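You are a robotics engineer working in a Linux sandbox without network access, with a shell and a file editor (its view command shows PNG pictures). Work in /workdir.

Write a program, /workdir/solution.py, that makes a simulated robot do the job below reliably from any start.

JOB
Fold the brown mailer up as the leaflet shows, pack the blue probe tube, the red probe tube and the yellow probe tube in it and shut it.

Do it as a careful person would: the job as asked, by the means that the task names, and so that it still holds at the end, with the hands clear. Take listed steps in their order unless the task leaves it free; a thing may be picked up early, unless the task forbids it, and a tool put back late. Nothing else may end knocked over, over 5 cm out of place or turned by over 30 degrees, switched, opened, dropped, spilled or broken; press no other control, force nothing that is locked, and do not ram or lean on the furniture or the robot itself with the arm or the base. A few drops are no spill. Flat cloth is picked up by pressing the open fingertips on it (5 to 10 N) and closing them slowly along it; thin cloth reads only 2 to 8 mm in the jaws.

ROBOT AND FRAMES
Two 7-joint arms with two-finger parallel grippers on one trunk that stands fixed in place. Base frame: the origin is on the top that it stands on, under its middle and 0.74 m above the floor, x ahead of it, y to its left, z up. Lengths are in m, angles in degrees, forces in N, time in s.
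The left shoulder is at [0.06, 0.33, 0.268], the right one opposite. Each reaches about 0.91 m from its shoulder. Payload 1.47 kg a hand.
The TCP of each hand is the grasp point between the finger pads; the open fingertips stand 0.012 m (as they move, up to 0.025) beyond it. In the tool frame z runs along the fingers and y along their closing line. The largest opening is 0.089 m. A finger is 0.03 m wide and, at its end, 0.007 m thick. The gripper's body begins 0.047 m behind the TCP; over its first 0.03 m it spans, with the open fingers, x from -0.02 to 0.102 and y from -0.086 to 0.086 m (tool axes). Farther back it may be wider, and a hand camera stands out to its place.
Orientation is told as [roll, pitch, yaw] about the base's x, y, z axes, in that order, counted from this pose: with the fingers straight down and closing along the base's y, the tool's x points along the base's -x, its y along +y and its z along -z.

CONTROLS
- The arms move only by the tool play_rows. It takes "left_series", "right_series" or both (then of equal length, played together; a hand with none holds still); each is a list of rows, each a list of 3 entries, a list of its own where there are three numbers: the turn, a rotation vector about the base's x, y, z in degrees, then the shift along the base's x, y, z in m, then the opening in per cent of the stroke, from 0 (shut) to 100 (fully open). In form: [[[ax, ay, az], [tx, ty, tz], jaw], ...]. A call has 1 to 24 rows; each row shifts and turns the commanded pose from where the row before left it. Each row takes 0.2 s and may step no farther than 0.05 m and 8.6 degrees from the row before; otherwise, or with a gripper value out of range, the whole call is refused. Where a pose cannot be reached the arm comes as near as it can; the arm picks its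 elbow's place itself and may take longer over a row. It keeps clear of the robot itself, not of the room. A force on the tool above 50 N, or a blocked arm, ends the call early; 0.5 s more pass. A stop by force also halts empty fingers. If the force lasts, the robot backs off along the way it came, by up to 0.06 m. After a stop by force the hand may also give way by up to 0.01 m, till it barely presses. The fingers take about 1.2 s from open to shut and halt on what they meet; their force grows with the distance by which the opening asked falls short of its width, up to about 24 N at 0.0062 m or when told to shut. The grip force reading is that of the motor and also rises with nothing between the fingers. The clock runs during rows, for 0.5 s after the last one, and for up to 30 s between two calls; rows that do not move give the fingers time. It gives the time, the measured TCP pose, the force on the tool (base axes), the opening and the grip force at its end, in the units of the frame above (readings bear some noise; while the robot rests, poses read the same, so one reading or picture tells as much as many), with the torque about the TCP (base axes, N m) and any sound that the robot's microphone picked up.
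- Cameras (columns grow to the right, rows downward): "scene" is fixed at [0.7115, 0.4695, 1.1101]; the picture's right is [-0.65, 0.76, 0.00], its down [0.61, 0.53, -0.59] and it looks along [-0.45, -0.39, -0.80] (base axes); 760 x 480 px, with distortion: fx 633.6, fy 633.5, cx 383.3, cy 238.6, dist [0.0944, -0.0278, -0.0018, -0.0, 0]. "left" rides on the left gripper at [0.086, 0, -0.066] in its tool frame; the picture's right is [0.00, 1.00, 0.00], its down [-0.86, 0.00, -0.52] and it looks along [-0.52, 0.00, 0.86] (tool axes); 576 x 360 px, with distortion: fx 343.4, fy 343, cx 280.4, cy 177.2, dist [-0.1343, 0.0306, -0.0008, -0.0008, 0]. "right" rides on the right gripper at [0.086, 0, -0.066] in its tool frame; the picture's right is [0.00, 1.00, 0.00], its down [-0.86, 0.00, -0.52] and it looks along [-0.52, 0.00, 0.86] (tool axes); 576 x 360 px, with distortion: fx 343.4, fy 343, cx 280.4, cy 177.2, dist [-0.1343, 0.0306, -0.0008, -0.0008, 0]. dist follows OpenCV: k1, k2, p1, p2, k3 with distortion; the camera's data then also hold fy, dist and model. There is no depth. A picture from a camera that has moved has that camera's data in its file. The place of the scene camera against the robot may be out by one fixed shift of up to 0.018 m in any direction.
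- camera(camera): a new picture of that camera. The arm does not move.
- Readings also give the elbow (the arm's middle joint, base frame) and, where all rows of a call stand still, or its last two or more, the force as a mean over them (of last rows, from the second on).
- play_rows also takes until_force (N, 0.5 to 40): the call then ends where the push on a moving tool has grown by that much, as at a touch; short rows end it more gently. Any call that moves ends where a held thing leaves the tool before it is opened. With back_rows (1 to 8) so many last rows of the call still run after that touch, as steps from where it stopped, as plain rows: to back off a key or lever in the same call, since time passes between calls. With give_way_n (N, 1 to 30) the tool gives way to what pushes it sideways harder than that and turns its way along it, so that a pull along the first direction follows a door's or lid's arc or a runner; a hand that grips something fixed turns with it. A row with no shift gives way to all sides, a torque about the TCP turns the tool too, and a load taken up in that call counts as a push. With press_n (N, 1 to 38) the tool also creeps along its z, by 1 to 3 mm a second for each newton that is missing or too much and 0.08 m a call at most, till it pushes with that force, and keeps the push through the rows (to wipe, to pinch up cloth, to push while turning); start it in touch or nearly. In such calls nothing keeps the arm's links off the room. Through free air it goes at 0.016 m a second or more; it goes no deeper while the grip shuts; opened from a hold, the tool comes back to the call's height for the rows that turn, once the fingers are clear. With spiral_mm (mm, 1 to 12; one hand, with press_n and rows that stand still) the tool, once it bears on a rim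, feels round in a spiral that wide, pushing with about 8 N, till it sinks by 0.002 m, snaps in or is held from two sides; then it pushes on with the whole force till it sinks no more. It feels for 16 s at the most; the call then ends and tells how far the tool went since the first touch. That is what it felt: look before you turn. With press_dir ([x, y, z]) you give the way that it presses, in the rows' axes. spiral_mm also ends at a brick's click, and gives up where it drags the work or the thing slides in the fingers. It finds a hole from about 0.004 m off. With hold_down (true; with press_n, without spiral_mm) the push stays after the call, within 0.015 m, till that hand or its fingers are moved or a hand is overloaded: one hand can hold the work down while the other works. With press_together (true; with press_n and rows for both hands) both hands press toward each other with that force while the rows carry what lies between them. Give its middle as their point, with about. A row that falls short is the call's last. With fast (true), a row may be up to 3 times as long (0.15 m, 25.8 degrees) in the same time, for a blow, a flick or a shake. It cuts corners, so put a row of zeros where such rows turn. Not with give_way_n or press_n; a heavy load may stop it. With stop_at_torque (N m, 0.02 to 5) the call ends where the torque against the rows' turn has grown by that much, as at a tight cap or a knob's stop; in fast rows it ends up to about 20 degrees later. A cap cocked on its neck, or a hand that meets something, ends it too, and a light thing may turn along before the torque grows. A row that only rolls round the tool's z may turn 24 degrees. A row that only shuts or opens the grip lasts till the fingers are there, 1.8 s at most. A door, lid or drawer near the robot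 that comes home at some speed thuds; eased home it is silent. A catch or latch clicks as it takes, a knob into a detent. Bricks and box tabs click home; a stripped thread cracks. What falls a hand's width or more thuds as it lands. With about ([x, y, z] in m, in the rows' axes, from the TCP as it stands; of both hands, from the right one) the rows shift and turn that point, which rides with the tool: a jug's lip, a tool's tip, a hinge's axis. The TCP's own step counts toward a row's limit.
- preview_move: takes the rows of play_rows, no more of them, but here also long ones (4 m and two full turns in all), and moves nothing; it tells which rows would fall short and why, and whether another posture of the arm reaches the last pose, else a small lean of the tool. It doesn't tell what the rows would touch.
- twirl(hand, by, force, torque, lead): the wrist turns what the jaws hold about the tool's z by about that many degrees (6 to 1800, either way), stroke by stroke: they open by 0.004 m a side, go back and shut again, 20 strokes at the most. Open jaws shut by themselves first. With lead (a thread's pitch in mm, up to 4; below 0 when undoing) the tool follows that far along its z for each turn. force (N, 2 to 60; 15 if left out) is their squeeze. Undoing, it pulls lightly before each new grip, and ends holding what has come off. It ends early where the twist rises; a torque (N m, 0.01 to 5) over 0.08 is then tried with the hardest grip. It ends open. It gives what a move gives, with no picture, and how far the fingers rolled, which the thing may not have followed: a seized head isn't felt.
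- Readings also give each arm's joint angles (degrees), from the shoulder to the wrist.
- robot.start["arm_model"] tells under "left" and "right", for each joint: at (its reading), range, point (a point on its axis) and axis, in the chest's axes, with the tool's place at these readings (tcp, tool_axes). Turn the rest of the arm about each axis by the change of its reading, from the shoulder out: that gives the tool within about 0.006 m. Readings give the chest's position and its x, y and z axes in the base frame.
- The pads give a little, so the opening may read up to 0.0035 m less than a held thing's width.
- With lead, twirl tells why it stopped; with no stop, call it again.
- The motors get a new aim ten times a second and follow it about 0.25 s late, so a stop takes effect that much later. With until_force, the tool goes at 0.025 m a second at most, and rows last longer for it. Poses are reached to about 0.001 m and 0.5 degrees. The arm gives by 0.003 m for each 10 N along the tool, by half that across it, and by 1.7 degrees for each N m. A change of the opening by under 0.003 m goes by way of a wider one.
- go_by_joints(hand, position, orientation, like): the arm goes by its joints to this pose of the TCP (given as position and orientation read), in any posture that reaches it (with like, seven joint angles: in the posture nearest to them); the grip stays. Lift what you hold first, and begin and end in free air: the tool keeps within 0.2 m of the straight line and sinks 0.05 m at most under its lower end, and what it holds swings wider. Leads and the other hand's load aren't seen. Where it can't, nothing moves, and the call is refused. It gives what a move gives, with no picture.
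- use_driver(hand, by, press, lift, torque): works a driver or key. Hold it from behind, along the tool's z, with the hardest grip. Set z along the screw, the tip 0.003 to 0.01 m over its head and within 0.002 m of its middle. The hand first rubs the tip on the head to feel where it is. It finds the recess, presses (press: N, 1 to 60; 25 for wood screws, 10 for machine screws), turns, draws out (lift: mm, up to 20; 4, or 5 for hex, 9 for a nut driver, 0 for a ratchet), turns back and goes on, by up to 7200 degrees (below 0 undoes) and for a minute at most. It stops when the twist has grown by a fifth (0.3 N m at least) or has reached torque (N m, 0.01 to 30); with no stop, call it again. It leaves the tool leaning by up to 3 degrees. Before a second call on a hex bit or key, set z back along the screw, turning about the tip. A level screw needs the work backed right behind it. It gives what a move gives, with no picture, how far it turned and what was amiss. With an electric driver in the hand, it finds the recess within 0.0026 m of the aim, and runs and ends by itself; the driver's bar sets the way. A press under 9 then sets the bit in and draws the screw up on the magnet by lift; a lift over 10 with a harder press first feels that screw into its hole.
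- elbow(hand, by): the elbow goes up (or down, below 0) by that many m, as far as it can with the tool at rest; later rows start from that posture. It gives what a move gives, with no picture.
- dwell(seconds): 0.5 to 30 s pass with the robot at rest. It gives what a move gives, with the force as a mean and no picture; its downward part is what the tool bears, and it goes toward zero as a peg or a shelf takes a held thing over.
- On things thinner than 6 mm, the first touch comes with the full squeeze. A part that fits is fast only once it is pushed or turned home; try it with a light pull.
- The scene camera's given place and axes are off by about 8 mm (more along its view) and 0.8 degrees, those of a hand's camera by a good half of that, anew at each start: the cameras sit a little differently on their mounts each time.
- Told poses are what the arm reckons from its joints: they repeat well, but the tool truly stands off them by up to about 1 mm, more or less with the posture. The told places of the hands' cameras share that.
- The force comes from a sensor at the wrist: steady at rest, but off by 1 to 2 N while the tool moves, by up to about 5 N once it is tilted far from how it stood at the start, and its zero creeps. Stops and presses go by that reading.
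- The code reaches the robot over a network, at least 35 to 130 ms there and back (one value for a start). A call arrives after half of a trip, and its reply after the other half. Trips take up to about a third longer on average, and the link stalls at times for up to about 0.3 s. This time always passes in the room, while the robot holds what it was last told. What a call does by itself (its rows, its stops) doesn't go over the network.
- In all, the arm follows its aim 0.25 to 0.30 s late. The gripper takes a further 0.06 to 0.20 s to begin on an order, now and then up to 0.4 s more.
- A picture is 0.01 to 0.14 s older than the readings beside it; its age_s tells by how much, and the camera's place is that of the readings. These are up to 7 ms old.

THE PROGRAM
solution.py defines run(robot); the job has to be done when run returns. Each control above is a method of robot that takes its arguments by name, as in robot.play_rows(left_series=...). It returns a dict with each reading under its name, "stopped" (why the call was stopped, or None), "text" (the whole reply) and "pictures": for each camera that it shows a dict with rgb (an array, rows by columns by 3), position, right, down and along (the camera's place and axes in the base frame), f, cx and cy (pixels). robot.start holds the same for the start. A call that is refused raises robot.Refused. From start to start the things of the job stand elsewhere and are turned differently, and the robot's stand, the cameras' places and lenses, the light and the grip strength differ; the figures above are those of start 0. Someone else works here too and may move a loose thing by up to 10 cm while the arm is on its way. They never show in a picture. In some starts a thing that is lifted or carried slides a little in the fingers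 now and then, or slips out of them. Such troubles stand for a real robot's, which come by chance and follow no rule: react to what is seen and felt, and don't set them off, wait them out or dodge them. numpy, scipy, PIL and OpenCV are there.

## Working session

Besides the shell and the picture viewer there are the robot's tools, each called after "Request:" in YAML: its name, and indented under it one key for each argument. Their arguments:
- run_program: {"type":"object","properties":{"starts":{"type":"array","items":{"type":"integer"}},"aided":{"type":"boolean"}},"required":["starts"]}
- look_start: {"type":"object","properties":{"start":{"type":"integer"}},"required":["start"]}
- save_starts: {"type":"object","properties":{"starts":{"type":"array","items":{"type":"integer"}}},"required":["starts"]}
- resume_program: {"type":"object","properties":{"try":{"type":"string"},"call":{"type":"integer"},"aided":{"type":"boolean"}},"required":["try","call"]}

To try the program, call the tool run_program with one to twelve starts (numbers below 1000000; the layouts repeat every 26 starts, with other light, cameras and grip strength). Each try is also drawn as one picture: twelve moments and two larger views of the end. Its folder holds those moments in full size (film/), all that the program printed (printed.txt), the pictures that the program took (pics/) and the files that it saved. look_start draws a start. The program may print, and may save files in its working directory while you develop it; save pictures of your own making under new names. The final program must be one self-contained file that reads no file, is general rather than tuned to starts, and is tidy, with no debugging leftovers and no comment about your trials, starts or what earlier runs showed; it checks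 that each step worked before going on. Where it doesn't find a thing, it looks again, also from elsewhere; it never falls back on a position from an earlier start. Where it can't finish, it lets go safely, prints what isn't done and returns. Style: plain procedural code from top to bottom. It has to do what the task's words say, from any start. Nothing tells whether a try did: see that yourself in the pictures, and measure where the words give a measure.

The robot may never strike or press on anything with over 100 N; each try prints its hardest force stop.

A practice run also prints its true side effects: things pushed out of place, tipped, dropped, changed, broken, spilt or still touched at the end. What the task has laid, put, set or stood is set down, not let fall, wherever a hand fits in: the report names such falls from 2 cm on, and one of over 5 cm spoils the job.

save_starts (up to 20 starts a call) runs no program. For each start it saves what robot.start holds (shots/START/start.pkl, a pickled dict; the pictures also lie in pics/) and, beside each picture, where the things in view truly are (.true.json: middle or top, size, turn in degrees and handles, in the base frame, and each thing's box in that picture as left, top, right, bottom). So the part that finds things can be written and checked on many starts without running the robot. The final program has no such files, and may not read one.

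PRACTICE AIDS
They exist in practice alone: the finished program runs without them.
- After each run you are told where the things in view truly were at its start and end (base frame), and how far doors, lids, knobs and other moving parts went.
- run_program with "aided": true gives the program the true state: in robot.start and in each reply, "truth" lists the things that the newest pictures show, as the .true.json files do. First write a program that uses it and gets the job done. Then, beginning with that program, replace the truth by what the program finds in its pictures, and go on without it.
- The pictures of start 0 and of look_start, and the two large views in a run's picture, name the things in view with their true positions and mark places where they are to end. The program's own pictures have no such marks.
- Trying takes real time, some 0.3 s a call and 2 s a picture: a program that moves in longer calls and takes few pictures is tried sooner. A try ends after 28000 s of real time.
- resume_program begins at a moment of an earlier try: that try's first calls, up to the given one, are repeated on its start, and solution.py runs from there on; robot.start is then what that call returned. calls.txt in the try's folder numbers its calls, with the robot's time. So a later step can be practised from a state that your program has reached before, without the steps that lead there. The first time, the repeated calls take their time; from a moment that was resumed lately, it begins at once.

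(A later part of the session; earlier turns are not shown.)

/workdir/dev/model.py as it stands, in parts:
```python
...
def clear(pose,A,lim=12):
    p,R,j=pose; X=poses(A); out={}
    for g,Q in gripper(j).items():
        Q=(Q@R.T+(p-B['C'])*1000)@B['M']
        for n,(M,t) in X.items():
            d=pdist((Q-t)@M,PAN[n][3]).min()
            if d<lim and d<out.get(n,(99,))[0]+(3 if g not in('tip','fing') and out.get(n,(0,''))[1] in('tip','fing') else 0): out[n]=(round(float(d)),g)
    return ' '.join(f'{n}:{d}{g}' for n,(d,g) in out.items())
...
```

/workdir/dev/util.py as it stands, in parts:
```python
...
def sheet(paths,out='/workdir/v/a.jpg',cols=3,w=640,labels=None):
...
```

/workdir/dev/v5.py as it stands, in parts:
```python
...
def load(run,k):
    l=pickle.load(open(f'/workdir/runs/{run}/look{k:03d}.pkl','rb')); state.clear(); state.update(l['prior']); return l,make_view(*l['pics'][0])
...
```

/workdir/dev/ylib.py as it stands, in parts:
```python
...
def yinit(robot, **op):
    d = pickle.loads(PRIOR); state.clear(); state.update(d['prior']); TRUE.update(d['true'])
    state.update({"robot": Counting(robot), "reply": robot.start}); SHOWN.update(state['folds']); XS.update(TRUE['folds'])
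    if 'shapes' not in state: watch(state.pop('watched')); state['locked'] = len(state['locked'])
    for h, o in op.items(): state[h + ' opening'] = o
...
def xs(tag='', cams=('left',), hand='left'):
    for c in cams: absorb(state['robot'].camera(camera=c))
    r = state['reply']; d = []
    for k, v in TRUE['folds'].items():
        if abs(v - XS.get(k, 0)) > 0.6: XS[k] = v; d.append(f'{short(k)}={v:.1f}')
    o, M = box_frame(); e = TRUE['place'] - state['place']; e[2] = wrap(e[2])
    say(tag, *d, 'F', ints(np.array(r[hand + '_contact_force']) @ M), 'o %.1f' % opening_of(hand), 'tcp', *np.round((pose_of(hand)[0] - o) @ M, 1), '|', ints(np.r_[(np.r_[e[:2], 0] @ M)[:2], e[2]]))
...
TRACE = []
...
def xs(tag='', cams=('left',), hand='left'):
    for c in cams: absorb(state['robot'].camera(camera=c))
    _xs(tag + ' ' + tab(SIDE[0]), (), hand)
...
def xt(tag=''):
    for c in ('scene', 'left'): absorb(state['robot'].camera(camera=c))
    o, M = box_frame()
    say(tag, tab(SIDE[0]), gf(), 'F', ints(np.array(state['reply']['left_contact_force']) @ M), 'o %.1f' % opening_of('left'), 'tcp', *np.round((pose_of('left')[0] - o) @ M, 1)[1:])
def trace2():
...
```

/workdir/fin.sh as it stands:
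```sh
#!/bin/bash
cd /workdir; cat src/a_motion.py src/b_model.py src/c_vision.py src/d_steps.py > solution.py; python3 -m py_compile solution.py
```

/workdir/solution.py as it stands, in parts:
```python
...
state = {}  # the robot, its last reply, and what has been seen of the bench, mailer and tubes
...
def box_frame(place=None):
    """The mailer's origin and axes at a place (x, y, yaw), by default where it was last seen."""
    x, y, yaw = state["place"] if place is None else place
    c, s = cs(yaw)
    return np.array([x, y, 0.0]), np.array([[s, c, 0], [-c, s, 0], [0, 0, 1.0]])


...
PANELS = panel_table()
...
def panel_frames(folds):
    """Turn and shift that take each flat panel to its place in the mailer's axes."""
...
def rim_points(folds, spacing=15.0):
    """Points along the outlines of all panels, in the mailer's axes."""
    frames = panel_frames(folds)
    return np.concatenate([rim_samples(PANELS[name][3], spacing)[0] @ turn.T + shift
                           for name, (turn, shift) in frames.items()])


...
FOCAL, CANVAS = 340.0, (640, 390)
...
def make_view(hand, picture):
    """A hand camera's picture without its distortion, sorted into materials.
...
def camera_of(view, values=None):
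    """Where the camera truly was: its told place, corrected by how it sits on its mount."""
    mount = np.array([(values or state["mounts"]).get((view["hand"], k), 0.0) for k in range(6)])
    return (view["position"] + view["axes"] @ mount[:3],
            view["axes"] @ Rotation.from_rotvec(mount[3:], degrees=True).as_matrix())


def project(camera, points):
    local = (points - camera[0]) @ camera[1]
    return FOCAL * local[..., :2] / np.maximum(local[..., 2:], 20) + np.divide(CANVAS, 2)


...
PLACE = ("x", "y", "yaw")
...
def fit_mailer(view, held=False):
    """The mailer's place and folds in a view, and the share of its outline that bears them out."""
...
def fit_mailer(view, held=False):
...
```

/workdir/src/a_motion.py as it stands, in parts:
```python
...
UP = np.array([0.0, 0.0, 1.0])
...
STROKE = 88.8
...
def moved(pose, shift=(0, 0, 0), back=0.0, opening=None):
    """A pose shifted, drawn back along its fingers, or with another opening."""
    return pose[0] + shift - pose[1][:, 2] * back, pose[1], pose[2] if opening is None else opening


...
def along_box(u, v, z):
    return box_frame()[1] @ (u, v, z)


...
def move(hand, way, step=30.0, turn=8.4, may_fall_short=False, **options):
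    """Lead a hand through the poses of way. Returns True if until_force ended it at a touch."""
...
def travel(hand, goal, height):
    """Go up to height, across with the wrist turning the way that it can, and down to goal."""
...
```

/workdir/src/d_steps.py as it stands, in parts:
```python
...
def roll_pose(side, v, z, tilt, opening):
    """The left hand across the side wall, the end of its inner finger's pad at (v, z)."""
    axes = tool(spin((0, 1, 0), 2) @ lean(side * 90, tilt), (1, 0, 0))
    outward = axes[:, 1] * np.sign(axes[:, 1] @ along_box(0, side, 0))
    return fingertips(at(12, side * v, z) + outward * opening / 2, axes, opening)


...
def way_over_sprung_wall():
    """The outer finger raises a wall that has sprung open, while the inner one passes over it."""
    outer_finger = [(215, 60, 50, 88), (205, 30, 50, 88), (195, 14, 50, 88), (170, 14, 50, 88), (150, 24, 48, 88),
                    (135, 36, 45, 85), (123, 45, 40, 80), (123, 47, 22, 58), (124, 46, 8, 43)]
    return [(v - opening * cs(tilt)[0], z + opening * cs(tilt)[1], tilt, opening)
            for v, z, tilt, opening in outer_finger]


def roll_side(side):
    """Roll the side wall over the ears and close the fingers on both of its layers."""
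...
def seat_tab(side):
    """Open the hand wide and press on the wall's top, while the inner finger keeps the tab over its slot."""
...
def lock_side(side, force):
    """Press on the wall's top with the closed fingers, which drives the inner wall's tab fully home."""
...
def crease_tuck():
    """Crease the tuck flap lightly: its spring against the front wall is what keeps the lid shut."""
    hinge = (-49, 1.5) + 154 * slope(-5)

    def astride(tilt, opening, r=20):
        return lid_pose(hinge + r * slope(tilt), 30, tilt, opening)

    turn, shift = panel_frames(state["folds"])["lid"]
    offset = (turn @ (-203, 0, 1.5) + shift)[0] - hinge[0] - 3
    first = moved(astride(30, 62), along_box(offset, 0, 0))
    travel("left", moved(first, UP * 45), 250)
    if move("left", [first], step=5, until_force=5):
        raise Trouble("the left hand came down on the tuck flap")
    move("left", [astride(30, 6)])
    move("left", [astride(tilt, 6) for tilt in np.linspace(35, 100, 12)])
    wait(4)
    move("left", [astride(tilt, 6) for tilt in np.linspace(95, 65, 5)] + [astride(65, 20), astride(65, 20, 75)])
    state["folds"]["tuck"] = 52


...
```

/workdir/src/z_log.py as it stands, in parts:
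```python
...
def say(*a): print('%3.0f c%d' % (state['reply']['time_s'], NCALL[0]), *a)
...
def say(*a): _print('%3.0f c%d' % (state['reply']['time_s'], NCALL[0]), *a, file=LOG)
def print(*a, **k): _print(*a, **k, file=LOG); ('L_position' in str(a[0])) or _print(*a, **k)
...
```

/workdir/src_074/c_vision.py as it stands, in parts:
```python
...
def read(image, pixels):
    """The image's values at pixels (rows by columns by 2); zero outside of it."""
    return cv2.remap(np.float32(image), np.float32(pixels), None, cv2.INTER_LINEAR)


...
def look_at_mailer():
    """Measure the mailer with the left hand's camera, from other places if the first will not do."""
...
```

```bash
cd /workdir; cat runs/091_start181/log.txt | cut -c1-260
```

```text
 32 c20 287,176,66 bench 398.0 468.0
 52 c29 L9 339,175,71 moved -32,-1,5
 76 c40 L11 338,178,71 front=78
132 c62 L13 255,177,-88 moved -6,0,2 back=81
135 c64 left the tool travel
160 c77 L14 254,155,-0 back=77
190 c86 L15 255,158,1 front=74 fe+=87 be+=87
213 c95 L16 255,159,1 front=81 back=83
231 c100 thick 9.2
235 c102 thick 9.2
262 c117 L17 262,160,1 moved 7,0,-0 ow+=47 wt+=44 iw+=61
While folding the first side: the left hand stopped in row 17 (left hand): the force on the tool passed its limit at 64 N (the readings are from after the stop); the commanded pose is now the measured one.
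274 c120 in fold_side roll_side move move
L_position: [0.367, 0.1483, 0.072]; L_contact_force: [-2.1, -1.3, 5.3]; R_position: [0.2069, 0.1448, 0.0289]; R_contact_force: [-0.2, -0.2, 1.3]
291 c131 L18 259,161,1 ow+=51
While folding the first side: the left hand stopped in row 18 (left hand): the force on the tool passed its limit at 61 N (the readings are from after the stop); the commanded pose is now the measured one.
315 c139 in fold_side roll_side move move
L_position: [0.3665, 0.1529, 0.0688]; L_contact_force: [1.2, 0.2, -1.1]; R_position: [0.2091, 0.1473, 0.0286]; R_contact_force: [-0.8, -1.5, 2.9]
332 c150 L20 251,165,0 moved -9,0,-1
While folding the first side: a hand was overloaded while the right one pressed.
343 c153 in fold_side hold_floor hold_down press
L_position: [0.4348, 0.149, 0.2398]; L_contact_force: [-0.1, -0.6, -0.6]; R_position: [0.1997, 0.1512, 0.0285]; R_contact_force: [0.0, -1.1, 2.1]
384 c172 thick 9.2
388 c174 thick 9.2
416 c189 L23 256,173,-1 moved 5,2,-1
430 c193 thick 9.2
433 c195 thick 9.2
460 c210 L24 264,174,-1 moved 7,1,-0
475 c214 thick 9.2
479 c216 thick 9.2
503 c228 heard: click 38 press
547 c248 L26 243,128,205 front=89
580 c261 L27 243,132,206 fe-=75 be-=69
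603 c271 L28 243,132,206 be-=87
624 c278 thick 9.2
628 c280 thick 9.6
639 c285 heard: click 31 press
653 c294 L29 244,133,206 fe-=79
679 c304 L30 244,133,206 fe-=90 w-=93
While folding the second wing: a hand was overloaded while the right one pressed.
710 c318 in fold_wing hold_floor hold_down press
L_position: [0.5099, 0.2187, 0.3298]; L_contact_force: [-0.1, -0.9, -0.9]; R_position: [0.219, 0.1201, 0.0283]; R_contact_force: [-0.2, -1.4, 1.7]
724 c328 L31 262,139,0 moved 9,4,0
754 c339 L33 261,145,3 w+=84
784 c357 in b(17,3)
795 c363 L37 260,143,3 w-=98
795 c363 in b(-8,3)
819 c377 in b(-9,2) r(16,1)
830 c383 in b(-30,4) r(-11,2)
866 c405 in b(-30,3) r(-12,1) y(16,2)
898 c421 L45 285,47,90 sh0.57
917 c429 L46 285,47,90 sh0.68 tuck=60
927 c433 swing F 6,-1,5 o 26.4
928 c434 swing F 4,0,1 o 31.6
947 c442 L47 288,48,90 back=90 lid=91 tuck=90
960 c448 left the tool lift
done
```

```bash
cd /workdir; ls runs/091_start186/pics | grep png | tail -24 | tr '\n' ' '; python3 -c "
from dev.util import *
d='runs/091_start186/pics/'
import glob
f=sorted(glob.glob(d+'*.png'))
k=[i for i,p in enumerate(f) if 'scene' in p]
print([f[i] for i in k])
i=k[1]
sheet([f[i-1],f[i],f[i+1],f[i+2],f[k[3]+4],f[k[3]+5]],cols=3,w=640)
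"
```

```text
324_right.png 338_left.png 341_left.png 344_scene.png 345_left.png 346_right.png 353_left.png 358_left.png 360_left.png 364_scene.png 365_left.png 366_right.png 373_left.png 378_left.png 380_left.png 383_scene.png 384_left.png 385_right.png 392_left.png 397_left.png 399_left.png 410_left.png 424_left.png 434_left.png ['runs/091_start186/pics/000_scene.png', 'runs/091_start186/pics/344_scene.png', 'runs/091_start186/pics/364_scene.png', 'runs/091_start186/pics/383_scene.png']
```

View /workdir/v/a.jpg

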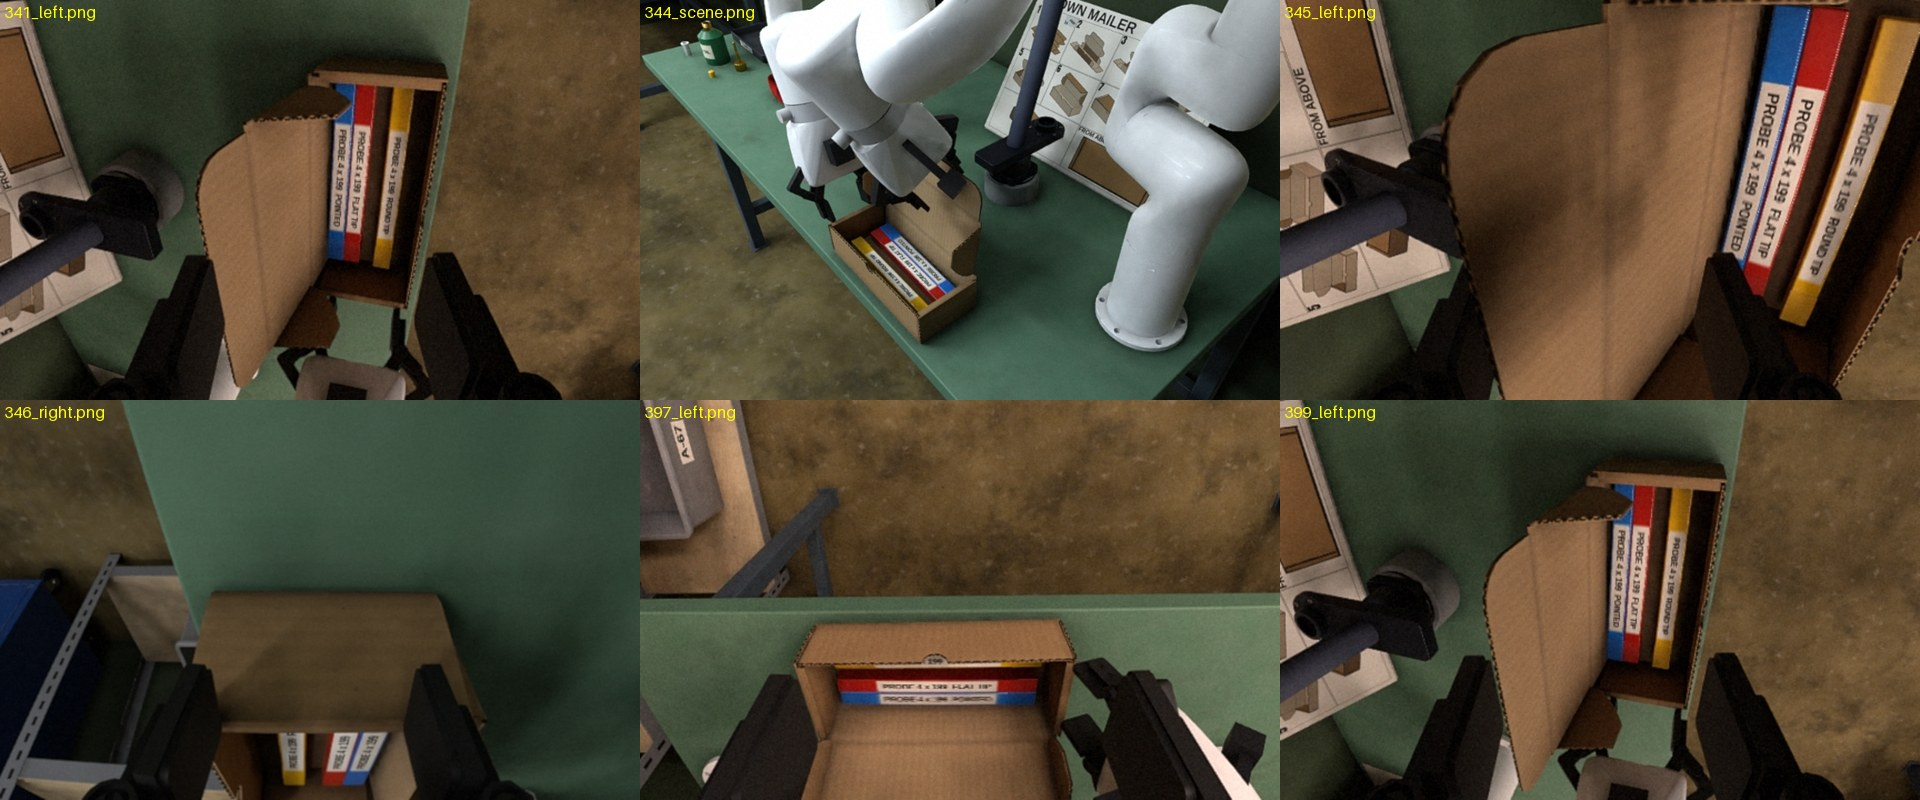

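```bash
cd /workdir; ./fin.sh; cat > /tmp/t186.py <<'E'
import pickle,sys,glob,numpy as np
sys.path.insert(0,'/workdir')
import solution as S
from solution import *
import cv2
from dev.util import sheet
ims=[]
def show(run,n):
    d=pickle.load(open(f'runs/{run}/look{n:03d}.pkl','rb'))
    state.clear(); state.update(d['prior'])
    hand,p=d['pics'][0]; v=make_view(hand,p)
    vals,sh=fit_mailer(v,True)
    print(run,n,d['by'][-3:],'prior back %.1f lid %.1f'%(d['prior']['folds']['back'],d['prior']['folds']['lid']),'-> back %.1f lid %.1f tuck %.1f sh %.2f'%(vals['back'],vals['lid'],vals['tuck'],sh))
    turn, shift = panel_frames(vals)["lid"]
    print('   hinge',(turn @ (-203, 0, 1.5) + shift).round(1),end=' ')
    turn, shift = panel_frames(vals)["tuck"]
    print('edge',(turn @ (-256, 0, 1.5) + shift).round(1))
    lens = np.array([[p["f"], 0, p["cx"]], [0, p["fy"], p["cy"]], [0, 0, 1]])
    ideal = np.array([[FOCAL, 0, CANVAS[0] / 2], [0, FOCAL, CANVAS[1] / 2], [0, 0, 1]])
    src = cv2.initUndistortRectifyMap(lens, np.array(p["dist"], float), None, ideal, CANVAS, cv2.CV_32FC1)
    rgb=cv2.resize(cv2.remap(p['rgb'],*src,cv2.INTER_LINEAR),None,fx=2,fy=2)
    o,M=box_frame([vals[k] for k in PLACE])
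    P=o+rim_points({k:vals[k] for k in PANELS},6)@M.T
    for q in project(camera_of(v,vals),P): cv2.circle(rgb,(int(q[0]*2),int(q[1]*2)),1,(255,0,255),-1)
    ims.append(rgb)
for n in (37,40,43,46): show('091_start186',n)
sheet(ims,cols=2,w=960)
for run in sorted(glob.glob('runs/091_start*')):
    for f in sorted(glob.glob(run+'/look*.pkl')):
        d=pickle.load(open(f,'rb'))
        if 'look_along_lid' in d['by']:
            show(run[5:],int(f[-7:-4])); break
E
python3 /tmp/t186.py
```

```text
091_start186 37 ['carry_out', 'shut_lid', 'look_along_lid'] prior back 83.8 lid -0.7 -> back 83.7 lid -0.7 tuck 0.0 sh 0.65
   hinge [-67.    0.  154.4] edge [-73.4   0.  207.1]
091_start186 40 ['carry_out', 'shut_lid', 'look_along_lid'] prior back 84.1 lid -0.7 -> back 84.0 lid -0.8 tuck 0.2 sh 0.67
   hinge [-66.3   0.  154.5] edge [-72.4   0.  207.2]
091_start186 43 ['carry_out', 'shut_lid', 'look_along_lid'] prior back 84.1 lid -0.8 -> back 84.7 lid -0.5 tuck -2.6 sh 0.61
   hinge [-63.9   0.  154.8] edge [-71.6   0.  207.2]
091_start186 46 ['carry_out', 'shut_lid', 'look_along_lid'] prior back 84.5 lid -0.5 -> back 84.4 lid -0.6 tuck 2.8 sh 0.70
   hinge [-65.1   0.  154.7] edge [-68.3   0.  207.6]
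091_start180 40 ['carry_out', 'shut_lid', 'look_along_lid'] prior back 83.5 lid -0.2 -> back 82.7 lid -0.7 tuck 2.2 sh 0.63
   hinge [-69.7   0.  154.1] edge [-75.    0.  206.8]
091_start181 45 ['carry_out', 'shut_lid', 'look_along_lid'] prior back 83.9 lid -0.9 -> back 81.7 lid -0.7 tuck 0.3 sh 0.57
   hinge [-72.5   0.  153.7] edge [-80.6   0.  206.1]
091_start182 38 ['carry_out', 'shut_lid', 'look_along_lid'] prior back 84.0 lid -1.0 -> back 82.7 lid -0.7 tuck 0.5 sh 0.57
   hinge [-69.6   0.  154.1] edge [-76.5   0.  206.7]
091_start183 38 ['carry_out', 'shut_lid', 'look_along_lid'] prior back 84.3 lid -1.5 -> back 83.4 lid -1.2 tuck 0.1 sh 0.67
   hinge [-68.6   0.  154.2] edge [-75.7   0.  206.8]
091_start185 36 ['carry_out', 'shut_lid', 'look_along_lid'] prior back 83.8 lid -1.4 -> back 83.1 lid -1.0 tuck 0.3 sh 0.59
   hinge [-69.2   0.  154.2] edge [-76.3   0.  206.7]
091_start186 37 ['carry_out', 'shut_lid', 'look_along_lid'] prior back 83.8 lid -0.7 -> back 83.7 lid -0.7 tuck 0.0 sh 0.65
   hinge [-67.    0.  154.4] edge [-73.4   0.  207.1]
091_start187 36 ['carry_out', 'shut_lid', 'look_along_lid'] prior back 84.1 lid -1.4 -> back 82.6 lid -1.1 tuck 0.5 sh 0.37
   hinge [-70.6   0.  154. ] edge [-78.    0.  206.5]
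091_start188 36 ['carry_out', 'shut_lid', 'look_along_lid'] prior back 84.6 lid -1.5 -> back 83.9 lid -1.7 tuck -0.0 sh 0.65
   hinge [-68.1   0.  154.3] edge [-75.3   0.  206.8]
091_start190 40 ['carry_out', 'shut_lid', 'look_along_lid'] prior back 84.4 lid -1.1 -> back 83.4 lid -1.2 tuck 0.1 sh 0.61
   hinge [-68.5   0.  154.3] edge [-75.5   0.  206.8]
091_start194 36 ['carry_out', 'shut_lid', 'look_along_lid'] prior back 83.5 lid -0.5 -> back 82.5 lid -0.3 tuck 0.3 sh 0.55
   hinge [-69.7   0.  154.1] edge [-76.6   0.  206.6]
091_start195 36 ['carry_out', 'shut_lid', 'look_along_lid'] prior back 83.5 lid -0.3 -> back 81.8 lid -0.5 tuck 2.4 sh 0.63
   hinge [-71.7   0.  153.8] edge [-77.5   0.  206.5]
091_start197 37 ['carry_out', 'shut_lid', 'look_along_lid'] prior back 83.2 lid -1.0 -> back 82.1 lid -1.0 tuck 2.7 sh 0.62
   hinge [-71.7   0.  153.8] edge [-77.4   0.  206.5]
```

View /workdir/v/a.jpg

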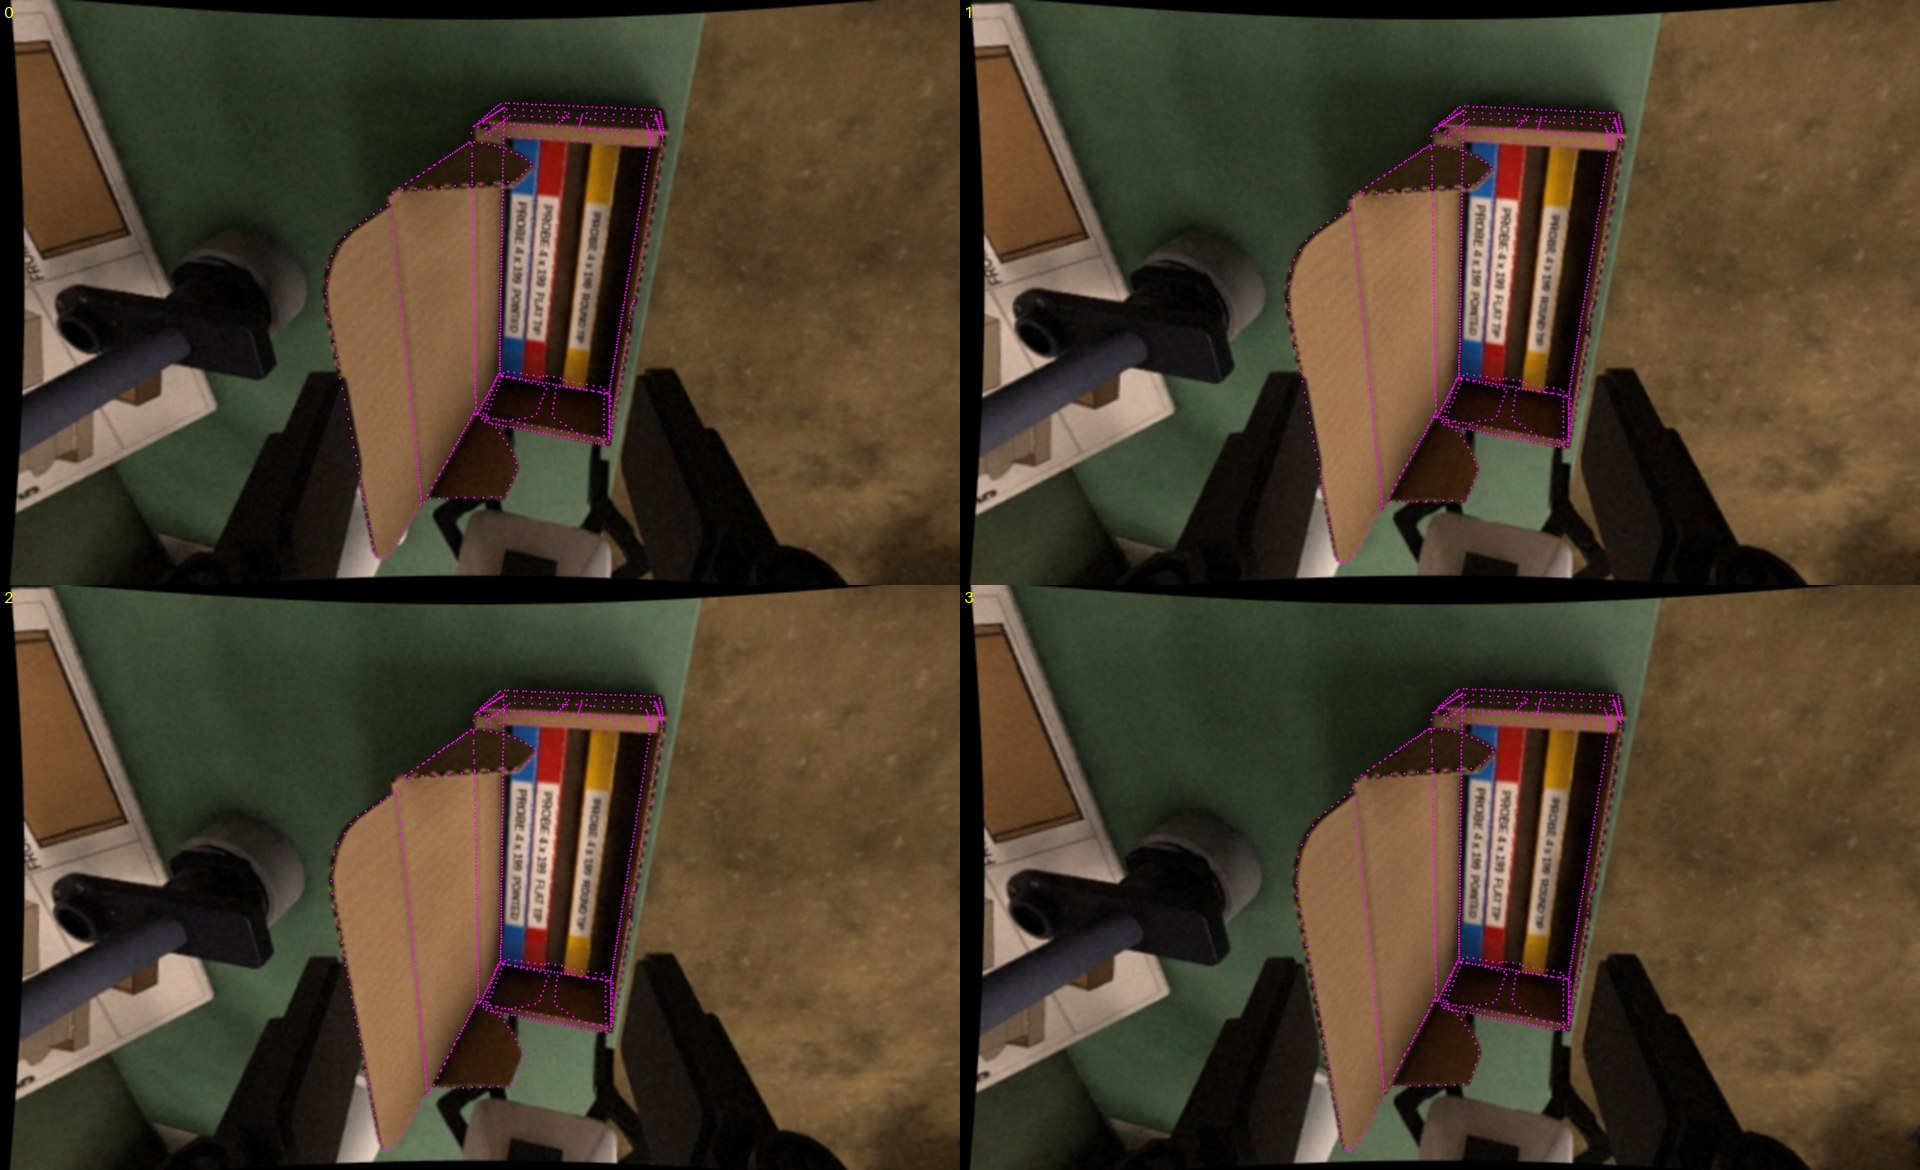

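```bash
cd /workdir; python3 -c "
from dev.util import *
d='runs/091_start181/pics/'
import glob
f=sorted(glob.glob(d+'*.png'))
k=[i for i,p in enumerate(f) if 'scene' in p]
print([f[i] for i in k])
i=k[1];j=k[2]
sheet([f[i-2],f[i-1],f[i],f[i+1],f[j],f[j+1]],cols=3,w=640)
"; sed -n '96,140p' runs/091_start181/calls.txt | tr '\n' ';'; cat y.sh; cat dev/ylib.py
```

```text
['runs/091_start181/pics/000_scene.png', 'runs/091_start181/pics/151_scene.png', 'runs/091_start181/pics/172_scene.png', 'runs/091_start181/pics/187_scene.png', 'runs/091_start181/pics/365_scene.png']
96 217.3 s play_rows;97 219.5 s play_rows;98 224.9 s play_rows;99 229.3 s play_rows;100 230.8 s play_rows;101 232.5 s play_rows;102 234.6 s play_rows;103 236.5 s play_rows;104 240.4 s play_rows;105 241.8 s play_rows;106 242.8 s play_rows;107 245.1 s play_rows;108 247.1 s play_rows;109 248.2 s play_rows;110 250.5 s play_rows;111 251.9 s play_rows;112 253.7 s play_rows;113 254.9 s play_rows;114 257.1 s play_rows;115 258.6 s play_rows;116 261.8 s play_rows;117 261.9 s camera;118 267.8 s play_rows;119 269.8 s play_rows;120 273.7 s play_rows;121 273.8 s camera;122 273.9 s camera;123 274.1 s camera;124 277.6 s play_rows;125 279.0 s play_rows;126 281.4 s go_by_joints;127 283.8 s play_rows;128 285.9 s play_rows;129 289.5 s go_by_joints;130 291.1 s play_rows;131 291.2 s camera;132 297.1 s play_rows;133 300.7 s play_rows;134 302.4 s play_rows;135 303.6 s play_rows;136 303.6 s camera;137 309.5 s play_rows;138 311.4 s play_rows;139 315.4 s play_rows;140 315.5 s camera;#!/bin/bash
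# y.sh experiment run look
cd /workdir; cat src/a_motion.py src/b_model.py src/c_vision.py src/d_steps.py src/z_log.py dev/ylib.py dev/$1.py > solution.py
python3 -c "
import pickle
d=pickle.load(open('runs/$2/look%03d.pkl'%$3,'rb')); d.pop('pics'); print('camera call',d.get('call'))
open('solution.py','a').write('\nPRIOR = %r\n'%pickle.dumps(d))"
python3 -m py_compile solution.py

LAST = 99; RESUME = None
def yinit(robot, **op):
    d = pickle.loads(PRIOR); state.clear(); state.update(d['prior']); TRUE.update(d['true'])
    state.update({"robot": Counting(robot), "reply": robot.start}); SHOWN.update(state['folds']); XS.update(TRUE['folds'])
    if 'shapes' not in state: watch(state.pop('watched')); state['locked'] = len(state['locked'])
    for h, o in op.items(): state[h + ' opening'] = o
XS = {}
def xs(tag='', cams=('left',), hand='left'):
    for c in cams: absorb(state['robot'].camera(camera=c))
    r = state['reply']; d = []
    for k, v in TRUE['folds'].items():
        if abs(v - XS.get(k, 0)) > 0.6: XS[k] = v; d.append(f'{short(k)}={v:.1f}')
    o, M = box_frame(); e = TRUE['place'] - state['place']; e[2] = wrap(e[2])
    say(tag, *d, 'F', ints(np.array(r[hand + '_contact_force']) @ M), 'o %.1f' % opening_of(hand), 'tcp', *np.round((pose_of(hand)[0] - o) @ M, 1), '|', ints(np.r_[(np.r_[e[:2], 0] @ M)[:2], e[2]]))
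def trace(cams=('left',)):
    global call
    inner = call
    def call(control, **a):
        r = inner(control, **a)
        if TRACE: xs(traceback.extract_stack()[-3].name[:9], cams)
        return r
TRACE = []
def tab(side=1):
    f = TRUE['folds']; a = f['outer wall', side]; b = a + f['wall top', side]; c = b + f['inner wall', side]
    p = np.array([119, 1.5]) + 59 * np.array(cs(a)) + 7 * np.array(cs(b)) + 61 * np.array(cs(c))
    return 'tab %.2f %.2f [%.1f %.1f %.1f]' % (*p, a, b - a, c - b)
_xs = xs
SIDE = [1]
def xs(tag='', cams=('left',), hand='left'):
    for c in cams: absorb(state['robot'].camera(camera=c))
    _xs(tag + ' ' + tab(SIDE[0]), (), hand)
def roll_only(side, sprung=False):
    way = way_over_sprung_wall() if sprung else way_over_flat_wall()
    way += [(86, 48, 4, 40), (90, 36, 2, 33), (95, 27, 0, 26), (100, 23, 0, 21), (104, 23, 0, 16), (108, 25, 0, 12)]
    way = [roll_pose(side, *step) for step in way]
    travel("left", moved(way[0], UP * 50), 0)
    move("left", way[:4])
    move("left", way[4:], step=10)
    move("left", [moved(roll_pose(side, 110.5, 27, 0, 10), opening=0)])
def gf(): return 'g%.1f' % state['reply']['left_gripper_force']
def xt(tag=''):
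    for c in ('scene', 'left'): absorb(state['robot'].camera(camera=c))
    o, M = box_frame()
    say(tag, tab(SIDE[0]), gf(), 'F', ints(np.array(state['reply']['left_contact_force']) @ M), 'o %.1f' % opening_of('left'), 'tcp', *np.round((pose_of('left')[0] - o) @ M, 1)[1:])
def trace2():
    global call
    inner = call
    def call(control, **a):
        r = inner(control, **a)
        names = [f.name for f in traceback.extract_stack()]
        if TRACE and control == 'play_rows' and any(n in TRACE for n in names): xt([n for n in names if n in TRACE][0])
        return r
```

View /workdir/v/a.jpg

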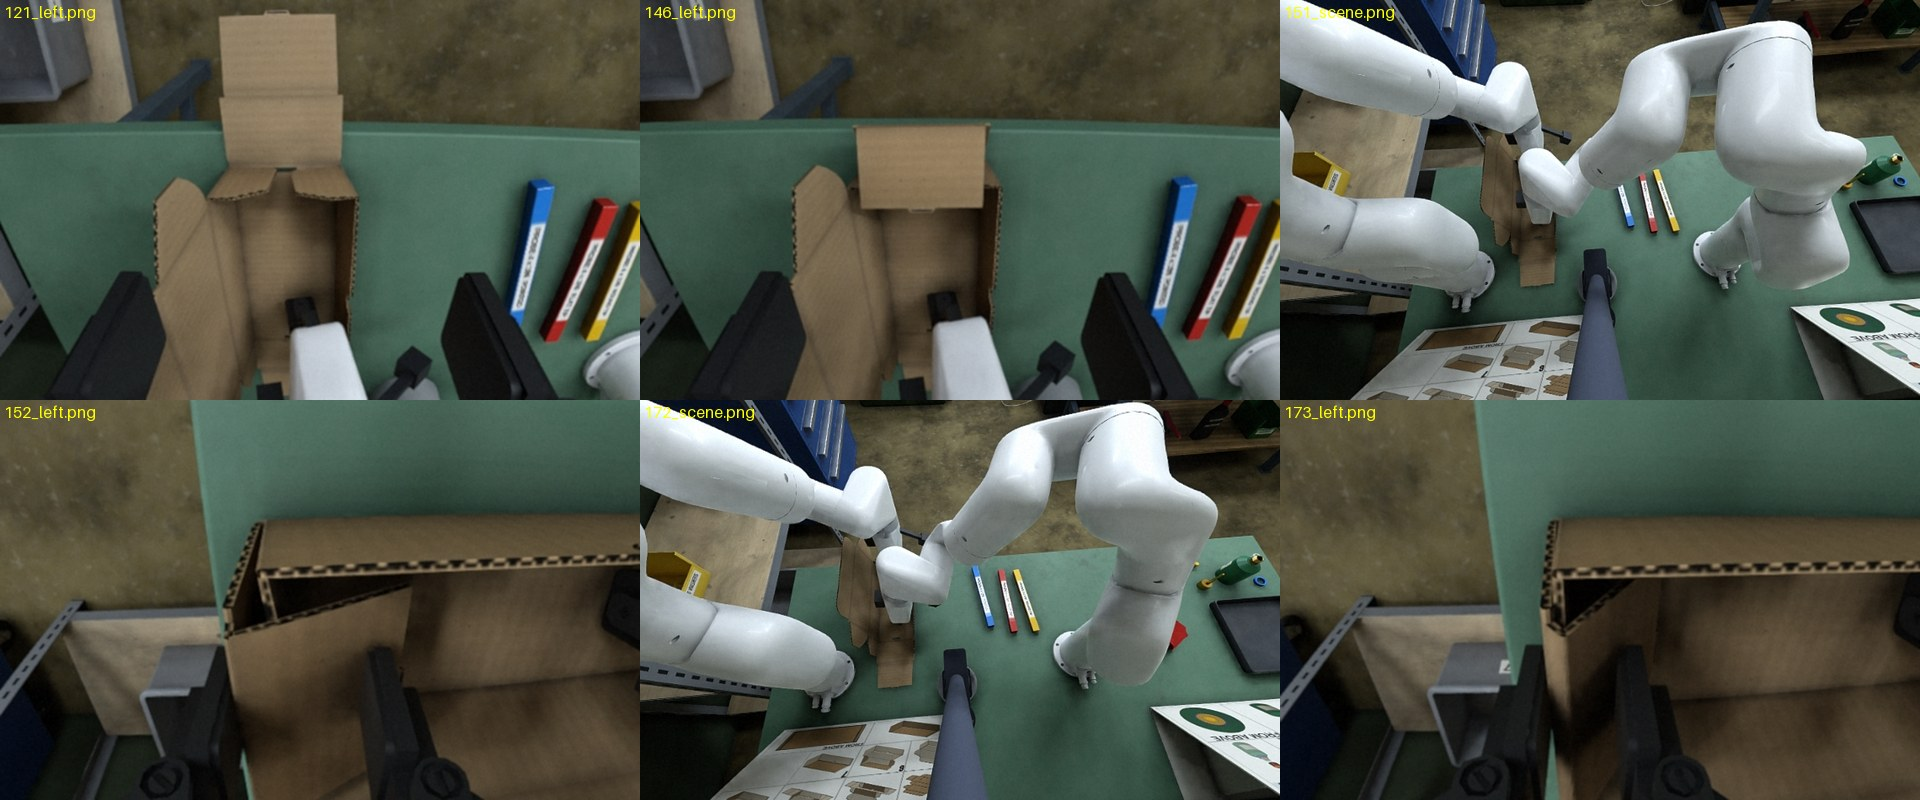

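```bash
cd /workdir; python3 - <<'E'
import re
p='src/d_steps.py'; s=open(p).read()
old='''    turn, shift = panel_frames(state["folds"])["lid"]
    offset = (turn @ (-203, 0, 1.5) + shift)[0] - hinge[0] - 3
    first = moved(astride(30, 62), along_box(offset, 0, 0))
'''
new='''    turn, shift = panel_frames(state["folds"])["tuck"]
    edge = (turn @ (-256, 0, 1.5) + shift)[0]
    first = moved(astride(30, 62), along_box(edge - hinge[0] - 6, 0, 0))
'''
assert old in s
open(p,'w').write(s.replace(old,new))
E
ls dev/y*.py | tail -5; ls -t dev/y*.py | head -3; cat $(ls -t dev/y[0-9]*.py | head -1)
cat > dev/y100.py <<'E'
def run(robot):
    yinit(robot, left=STROKE, right=0.0)
    state["place"] = np.array(fit_mailer(make_view("left", robot.start["pictures"]["left"]))[0:1] and state["place"]) if False else state["place"]
    xt('start')
    look_at_mailer(); xs('looked', ('scene', 'left'))
    TRACE.extend(['roll_side', 'seat_tab', 'lock_side']); trace2()
    roll_side(1); xs('rolled', ('scene', 'left')); seat_tab(1); xs('seated', ('scene', 'left')); lock_side(1, 31); xs('locked', ('scene', 'left'))
E
./y.sh y100 091_start181 16
```

```text
dev/y1.py
dev/y2.py
dev/y3.py
dev/ylib.py
dev/y3.py
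dev/ylib.py
dev/y2.py
def run(robot):
    yinit(robot, left=7.4); side = 1; state['place'] = np.array([256.0, 159.0, 1.8]); trace2()
    TRACE.append('seat_tab'); xt('rolled'); seat_tab(side); xs('end', ('scene', 'left'))
camera call 95
```

```bash
cd /workdir; cat > dev/y100.py <<'E'
def run(robot):
    yinit(robot, left=STROKE, right=0.0)
    xt('start')
    look_at_mailer(); xs('looked', ('scene', 'left'))
    TRACE.extend(['roll_side', 'seat_tab', 'lock_side']); trace2()
    roll_side(1); xs('rolled', ('scene', 'left')); seat_tab(1); xs('seated', ('scene', 'left')); lock_side(1, 31); xs('locked', ('scene', 'left'))
E
./y.sh y100 091_start181 16
```

```text
camera call 95
```

Request:
resume_program:
  try: "091_start181"
  call: 95
  aided: true

```text
start 181: the program ran to its end; ended at 258 s after 63 calls; force stops 0; side effects: mailer is still touched; picture: runs/092_start181/film.png
truly, at the start (base frame, m): brown mailer middle [0.286, 0.176, 0.002], turned 66.0 degrees; blue probe tube middle [0.256, -0.095, 0.009], turned -172.0 degrees; brown mailer inside top [0.282, 0.178, 0.003], turned 66.0 degrees; red probe tube middle [0.235, -0.166, 0.009], turned -177.0 degrees; yellow probe tube middle [0.231, -0.22, 0.009], turned -173.0 degrees; brown mailer right front ear middle [0.411, 0.271, 0.002], turned to -0.0 degrees (shut 90.0, open 0.0); brown mailer front wall middle [0.357, 0.145, 0.002], turned to 0.0 degrees (shut 90.0, open 0.0); brown mailer right outer wall middle [0.345, 0.313, 0.002], turned to -0.0 degrees (shut 90.0, open 0.0); brown mailer right wall top middle [0.359, 0.343, 0.002], turned to -0.0 degrees (shut 90.0, open 0.0); brown mailer right inner wall middle [0.371, 0.372, 0.002], turned to 0.0 degrees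 (shut 90.0, open 0.0); brown mailer right back ear middle [0.27, 0.333, 0.002], turned to 0.0 degrees (shut 90.0, open 0.0); brown mailer back wall middle [0.213, 0.208, 0.002], turned to -0.0 degrees (shut 90.0, open 0.0); brown mailer left front ear middle [0.301, 0.02, 0.002], turned to -0.0 degrees (shut 90.0, open 0.0); brown mailer left outer wall middle [0.226, 0.04, 0.002], turned to -0.0 degrees (shut 90.0, open 0.0); brown mailer right lid wing middle [0.195, 0.357, 0.002], turned to 0.0 degrees (shut 90.0, open 0.0); brown mailer left inner wall middle [0.2, -0.019, 0.002], turned to 0.0 degrees (shut 90.0, open 0.0)
truly, at the end (base frame, m): brown mailer middle [0.254, 0.159, 0.002], turned 1.0 degrees; blue probe tube middle [0.256, -0.095, 0.009], turned -172.0 degrees; brown mailer inside top [0.254, 0.163, 0.003], turned 1.0 degrees; red probe tube middle [0.235, -0.166, 0.009], turned -177.0 degrees; yellow probe tube middle [0.231, -0.22, 0.009], turned -173.0 degrees; brown mailer front wall middle [0.255, 0.106, 0.031], turned to 81.2 degrees (shut 90.0, open 0.0); brown mailer back wall middle [0.253, 0.213, 0.031], turned to 81.6 degrees (shut 90.0, open 0.0); brown mailer left front ear middle [0.118, 0.103, 0.029], turned to -0.6 degrees (shut 90.0, open 0.0); brown mailer right lid wing middle [0.382, 0.224, 0.107], turned to 2.7 degrees (shut 90.0, open 0.0); brown mailer left outer wall middle [0.105, 0.156, 0.002], turned to 0.2 degrees (shut 90.0, open 0.0); brown mailer left back ear middle [0.116, 0.21, 0.029], turned to -0.6 degrees (shut 90.0, open 0.0); brown mailer right wall top middle [0.371, 0.162, 0.061], turned to 81.9 degrees (shut 90.0, open 0.0); brown mailer lid middle [0.253, 0.223, 0.107], turned to 1.2 degrees (shut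 90.0, open 0.0); brown mailer right outer wall middle [0.374, 0.162, 0.031], turned to 89.5 degrees (shut 90.0, open 0.0); brown mailer right front ear middle [0.371, 0.129, 0.032], turned to 89.5 degrees (shut 90.0, open 0.0); brown mailer left lid wing middle [0.124, 0.22, 0.107], turned to 0.1 degrees (shut 90.0, open 0.0)
truly, parts that move: brown mailer right front ear turns from 90 (shut) to 0 (open) degrees: -0 at the start, -9 to 160.1 on the way, 89.5 at the end; brown mailer front wall turns from 90 (shut) to 0 (open) degrees: 0 at the start, 0 to 139.1 on the way, 81.2 at the end; brown mailer right outer wall turns from 90 (shut) to 0 (open) degrees: -0 at the start, -0.2 to 90.4 on the way, 89.5 at the end; brown mailer right wall top turns from 90 (shut) to 0 (open) degrees: -0 at the start, -0 to 82 on the way, 81.9 at the end; brown mailer right inner wall turns from 90 (shut) to 0 (open) degrees: 0 at the start, 0 to 110.7 on the way, 97.3 at the end; brown mailer right back ear turns from 90 (shut) to 0 (open) degrees: 0 at the start, -10.9 to 154.8 on the way, 89.3 at the end; brown mailer back wall turns from 90 (shut) to 0 (open) degrees: -0 at the start, -0 to 141.2 on the way, 81.6 at the end; brown mailer left front ear turns from 90 (shut) to 0 (open) degrees: -0 at the start, -9 to 0.1 on the way, -0.6 at the end
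```

```bash
cd /workdir; cat runs/092_start181/log.txt; cat runs/092_start181/printed.txt
```

```text
213 c2 start tab 246.00 1.50 [0.0 0.0 0.0] g0.0 F 0,0,-1 o 88.8 tcp 174.9 240.5
215 c4 L1 255,160,1 ERR 3,1,0
215 c6 looked tab 246.00 1.50 [0.0 0.0 0.0] front=80.4 back=81.9 lid=1.3 fe+=91.1 w+=2.7 fe-=-0.7 F 0,0,-1 o 88.8 tcp 21.2 174.7 239.0 | 1,-3,-0
219 c9 roll_side tab 245.99 2.57 [0.0 0.9 0.0] g0.0 F 0,0,-1 o 44.9 tcp 261.4 119.0
221 c12 roll_side tab 245.99 2.79 [0.1 0.9 0.0] g0.0 F 0,0,-0 o 44.9 tcp 267.2 -31.4
227 c15 roll_side tab 103.77 126.83 [90.4 6.9 5.9] g0.1 F 0,1,-0 o 44.9 tcp 146.9 107.5
232 c18 roll_side tab 109.99 2.02 [89.7 69.7 108.0] g2.6 F -1,-2,-1 o 10.8 tcp 113.0 50.0
232 c21 roll_side tab 112.44 1.94 [89.9 69.7 110.3] g23.5 F 1,-3,-5 o 9.2 tcp 113.9 49.9
232 c21 thick 9.2
235 c24 roll_side tab 112.54 1.94 [89.9 69.7 110.4] g7.3 F 0,-1,-1 o 9.2 tcp 113.9 50.0
237 c27 roll_side tab 112.48 1.78 [89.8 71.2 108.9] g7.2 F 0,-8,8 o 9.2 tcp 114.7 41.0
237 c29 rolled tab 112.48 1.77 [89.8 71.3 108.8] fe+=89.4 be+=90.1 ow+=89.8 wt+=71.3 iw+=108.8 F 0,-8,8 o 9.2 tcp 13.7 114.7 41.0 | 1,-2,-0
237 c29 thick 9.2
239 c32 seat_tab tab 111.24 1.90 [89.8 70.3 108.6] g0.0 F 0,-1,-1 o 14.8 tcp 114.7 40.8
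243 c35 seat_tab tab 111.24 1.90 [89.8 70.3 108.6] g0.2 F 0,-1,-1 o 88.4 tcp 153.3 28.8
244 c38 seat_tab tab 112.45 1.99 [89.9 69.3 110.7] g1.9 F 2,-7,-1 o 88.8 tcp 154.8 30.3
246 c41 seat_tab tab 112.45 1.99 [89.9 69.3 110.7] g0.8 F 0,-2,-0 o 88.4 tcp 154.8 30.0
248 c42 heard: click 31 call
248 c44 seat_tab tab 112.51 0.71 [89.5 80.5 99.9] g3.1 F -5,-14,29 o 89.6 tcp 153.2 19.8
250 c47 seat_tab tab 111.26 0.87 [89.5 79.3 99.9] g0.1 F 1,-1,-1 o 88.4 tcp 147.2 102.3
250 c49 seated tab 111.26 0.87 [89.5 79.3 99.9] be+=89.3 wt+=79.3 iw+=99.9 F 1,-1,-1 o 88.4 tcp 11.1 147.2 102.3 | 1,-1,-0
252 c52 lock_side tab 111.26 0.87 [89.5 79.3 99.9] g13.7 F 1,-1,-1 o 0.0 tcp 112.9 96.5
254 c55 lock_side tab 111.16 0.89 [89.5 79.2 99.9] g17.7 F 0,-1,-0 o 0.0 tcp 113.4 89.1
256 c58 lock_side tab 111.31 0.57 [89.3 82.0 97.3] g17.8 F -9,-14,32 o 0.0 tcp 113.6 88.2
258 c61 lock_side tab 111.21 0.56 [89.5 81.9 97.3] g14.2 F 0,0,-1 o 0.0 tcp 183.0 146.2
258 c63 locked tab 111.21 0.56 [89.5 81.9 97.3] front=81.2 wt+=81.9 iw+=97.3 F 0,0,-1 o 0.0 tcp 11.7 183.0 146.2 | 1,-1,-0
```

```bash
cd /workdir; cat > dev/y101.py <<'E'
def run(robot):
    yinit(robot, left=STROKE, right=0.0)
    look_at_mailer(); xs('looked', ('scene', 'left'))
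    side = 1
    way = way_over_sprung_wall()
    way += [(86, 48, 4, 40), (90, 36, 2, 33), (95, 27, 0, 26)]
    way = [roll_pose(side, *step) for step in way]
    travel("left", moved(way[0], UP * 50), 0)
    move("left", way[:4]); xt('4')
    try:
        for k in range(4, len(way)):
            move("left", [way[k]], step=10); xt(str(k))
    except Trouble as t:
        say(t); xt('stop')
    xs('end', ('scene', 'left'))
E
./y.sh y101 091_start181 17
```

```text
camera call 117
```

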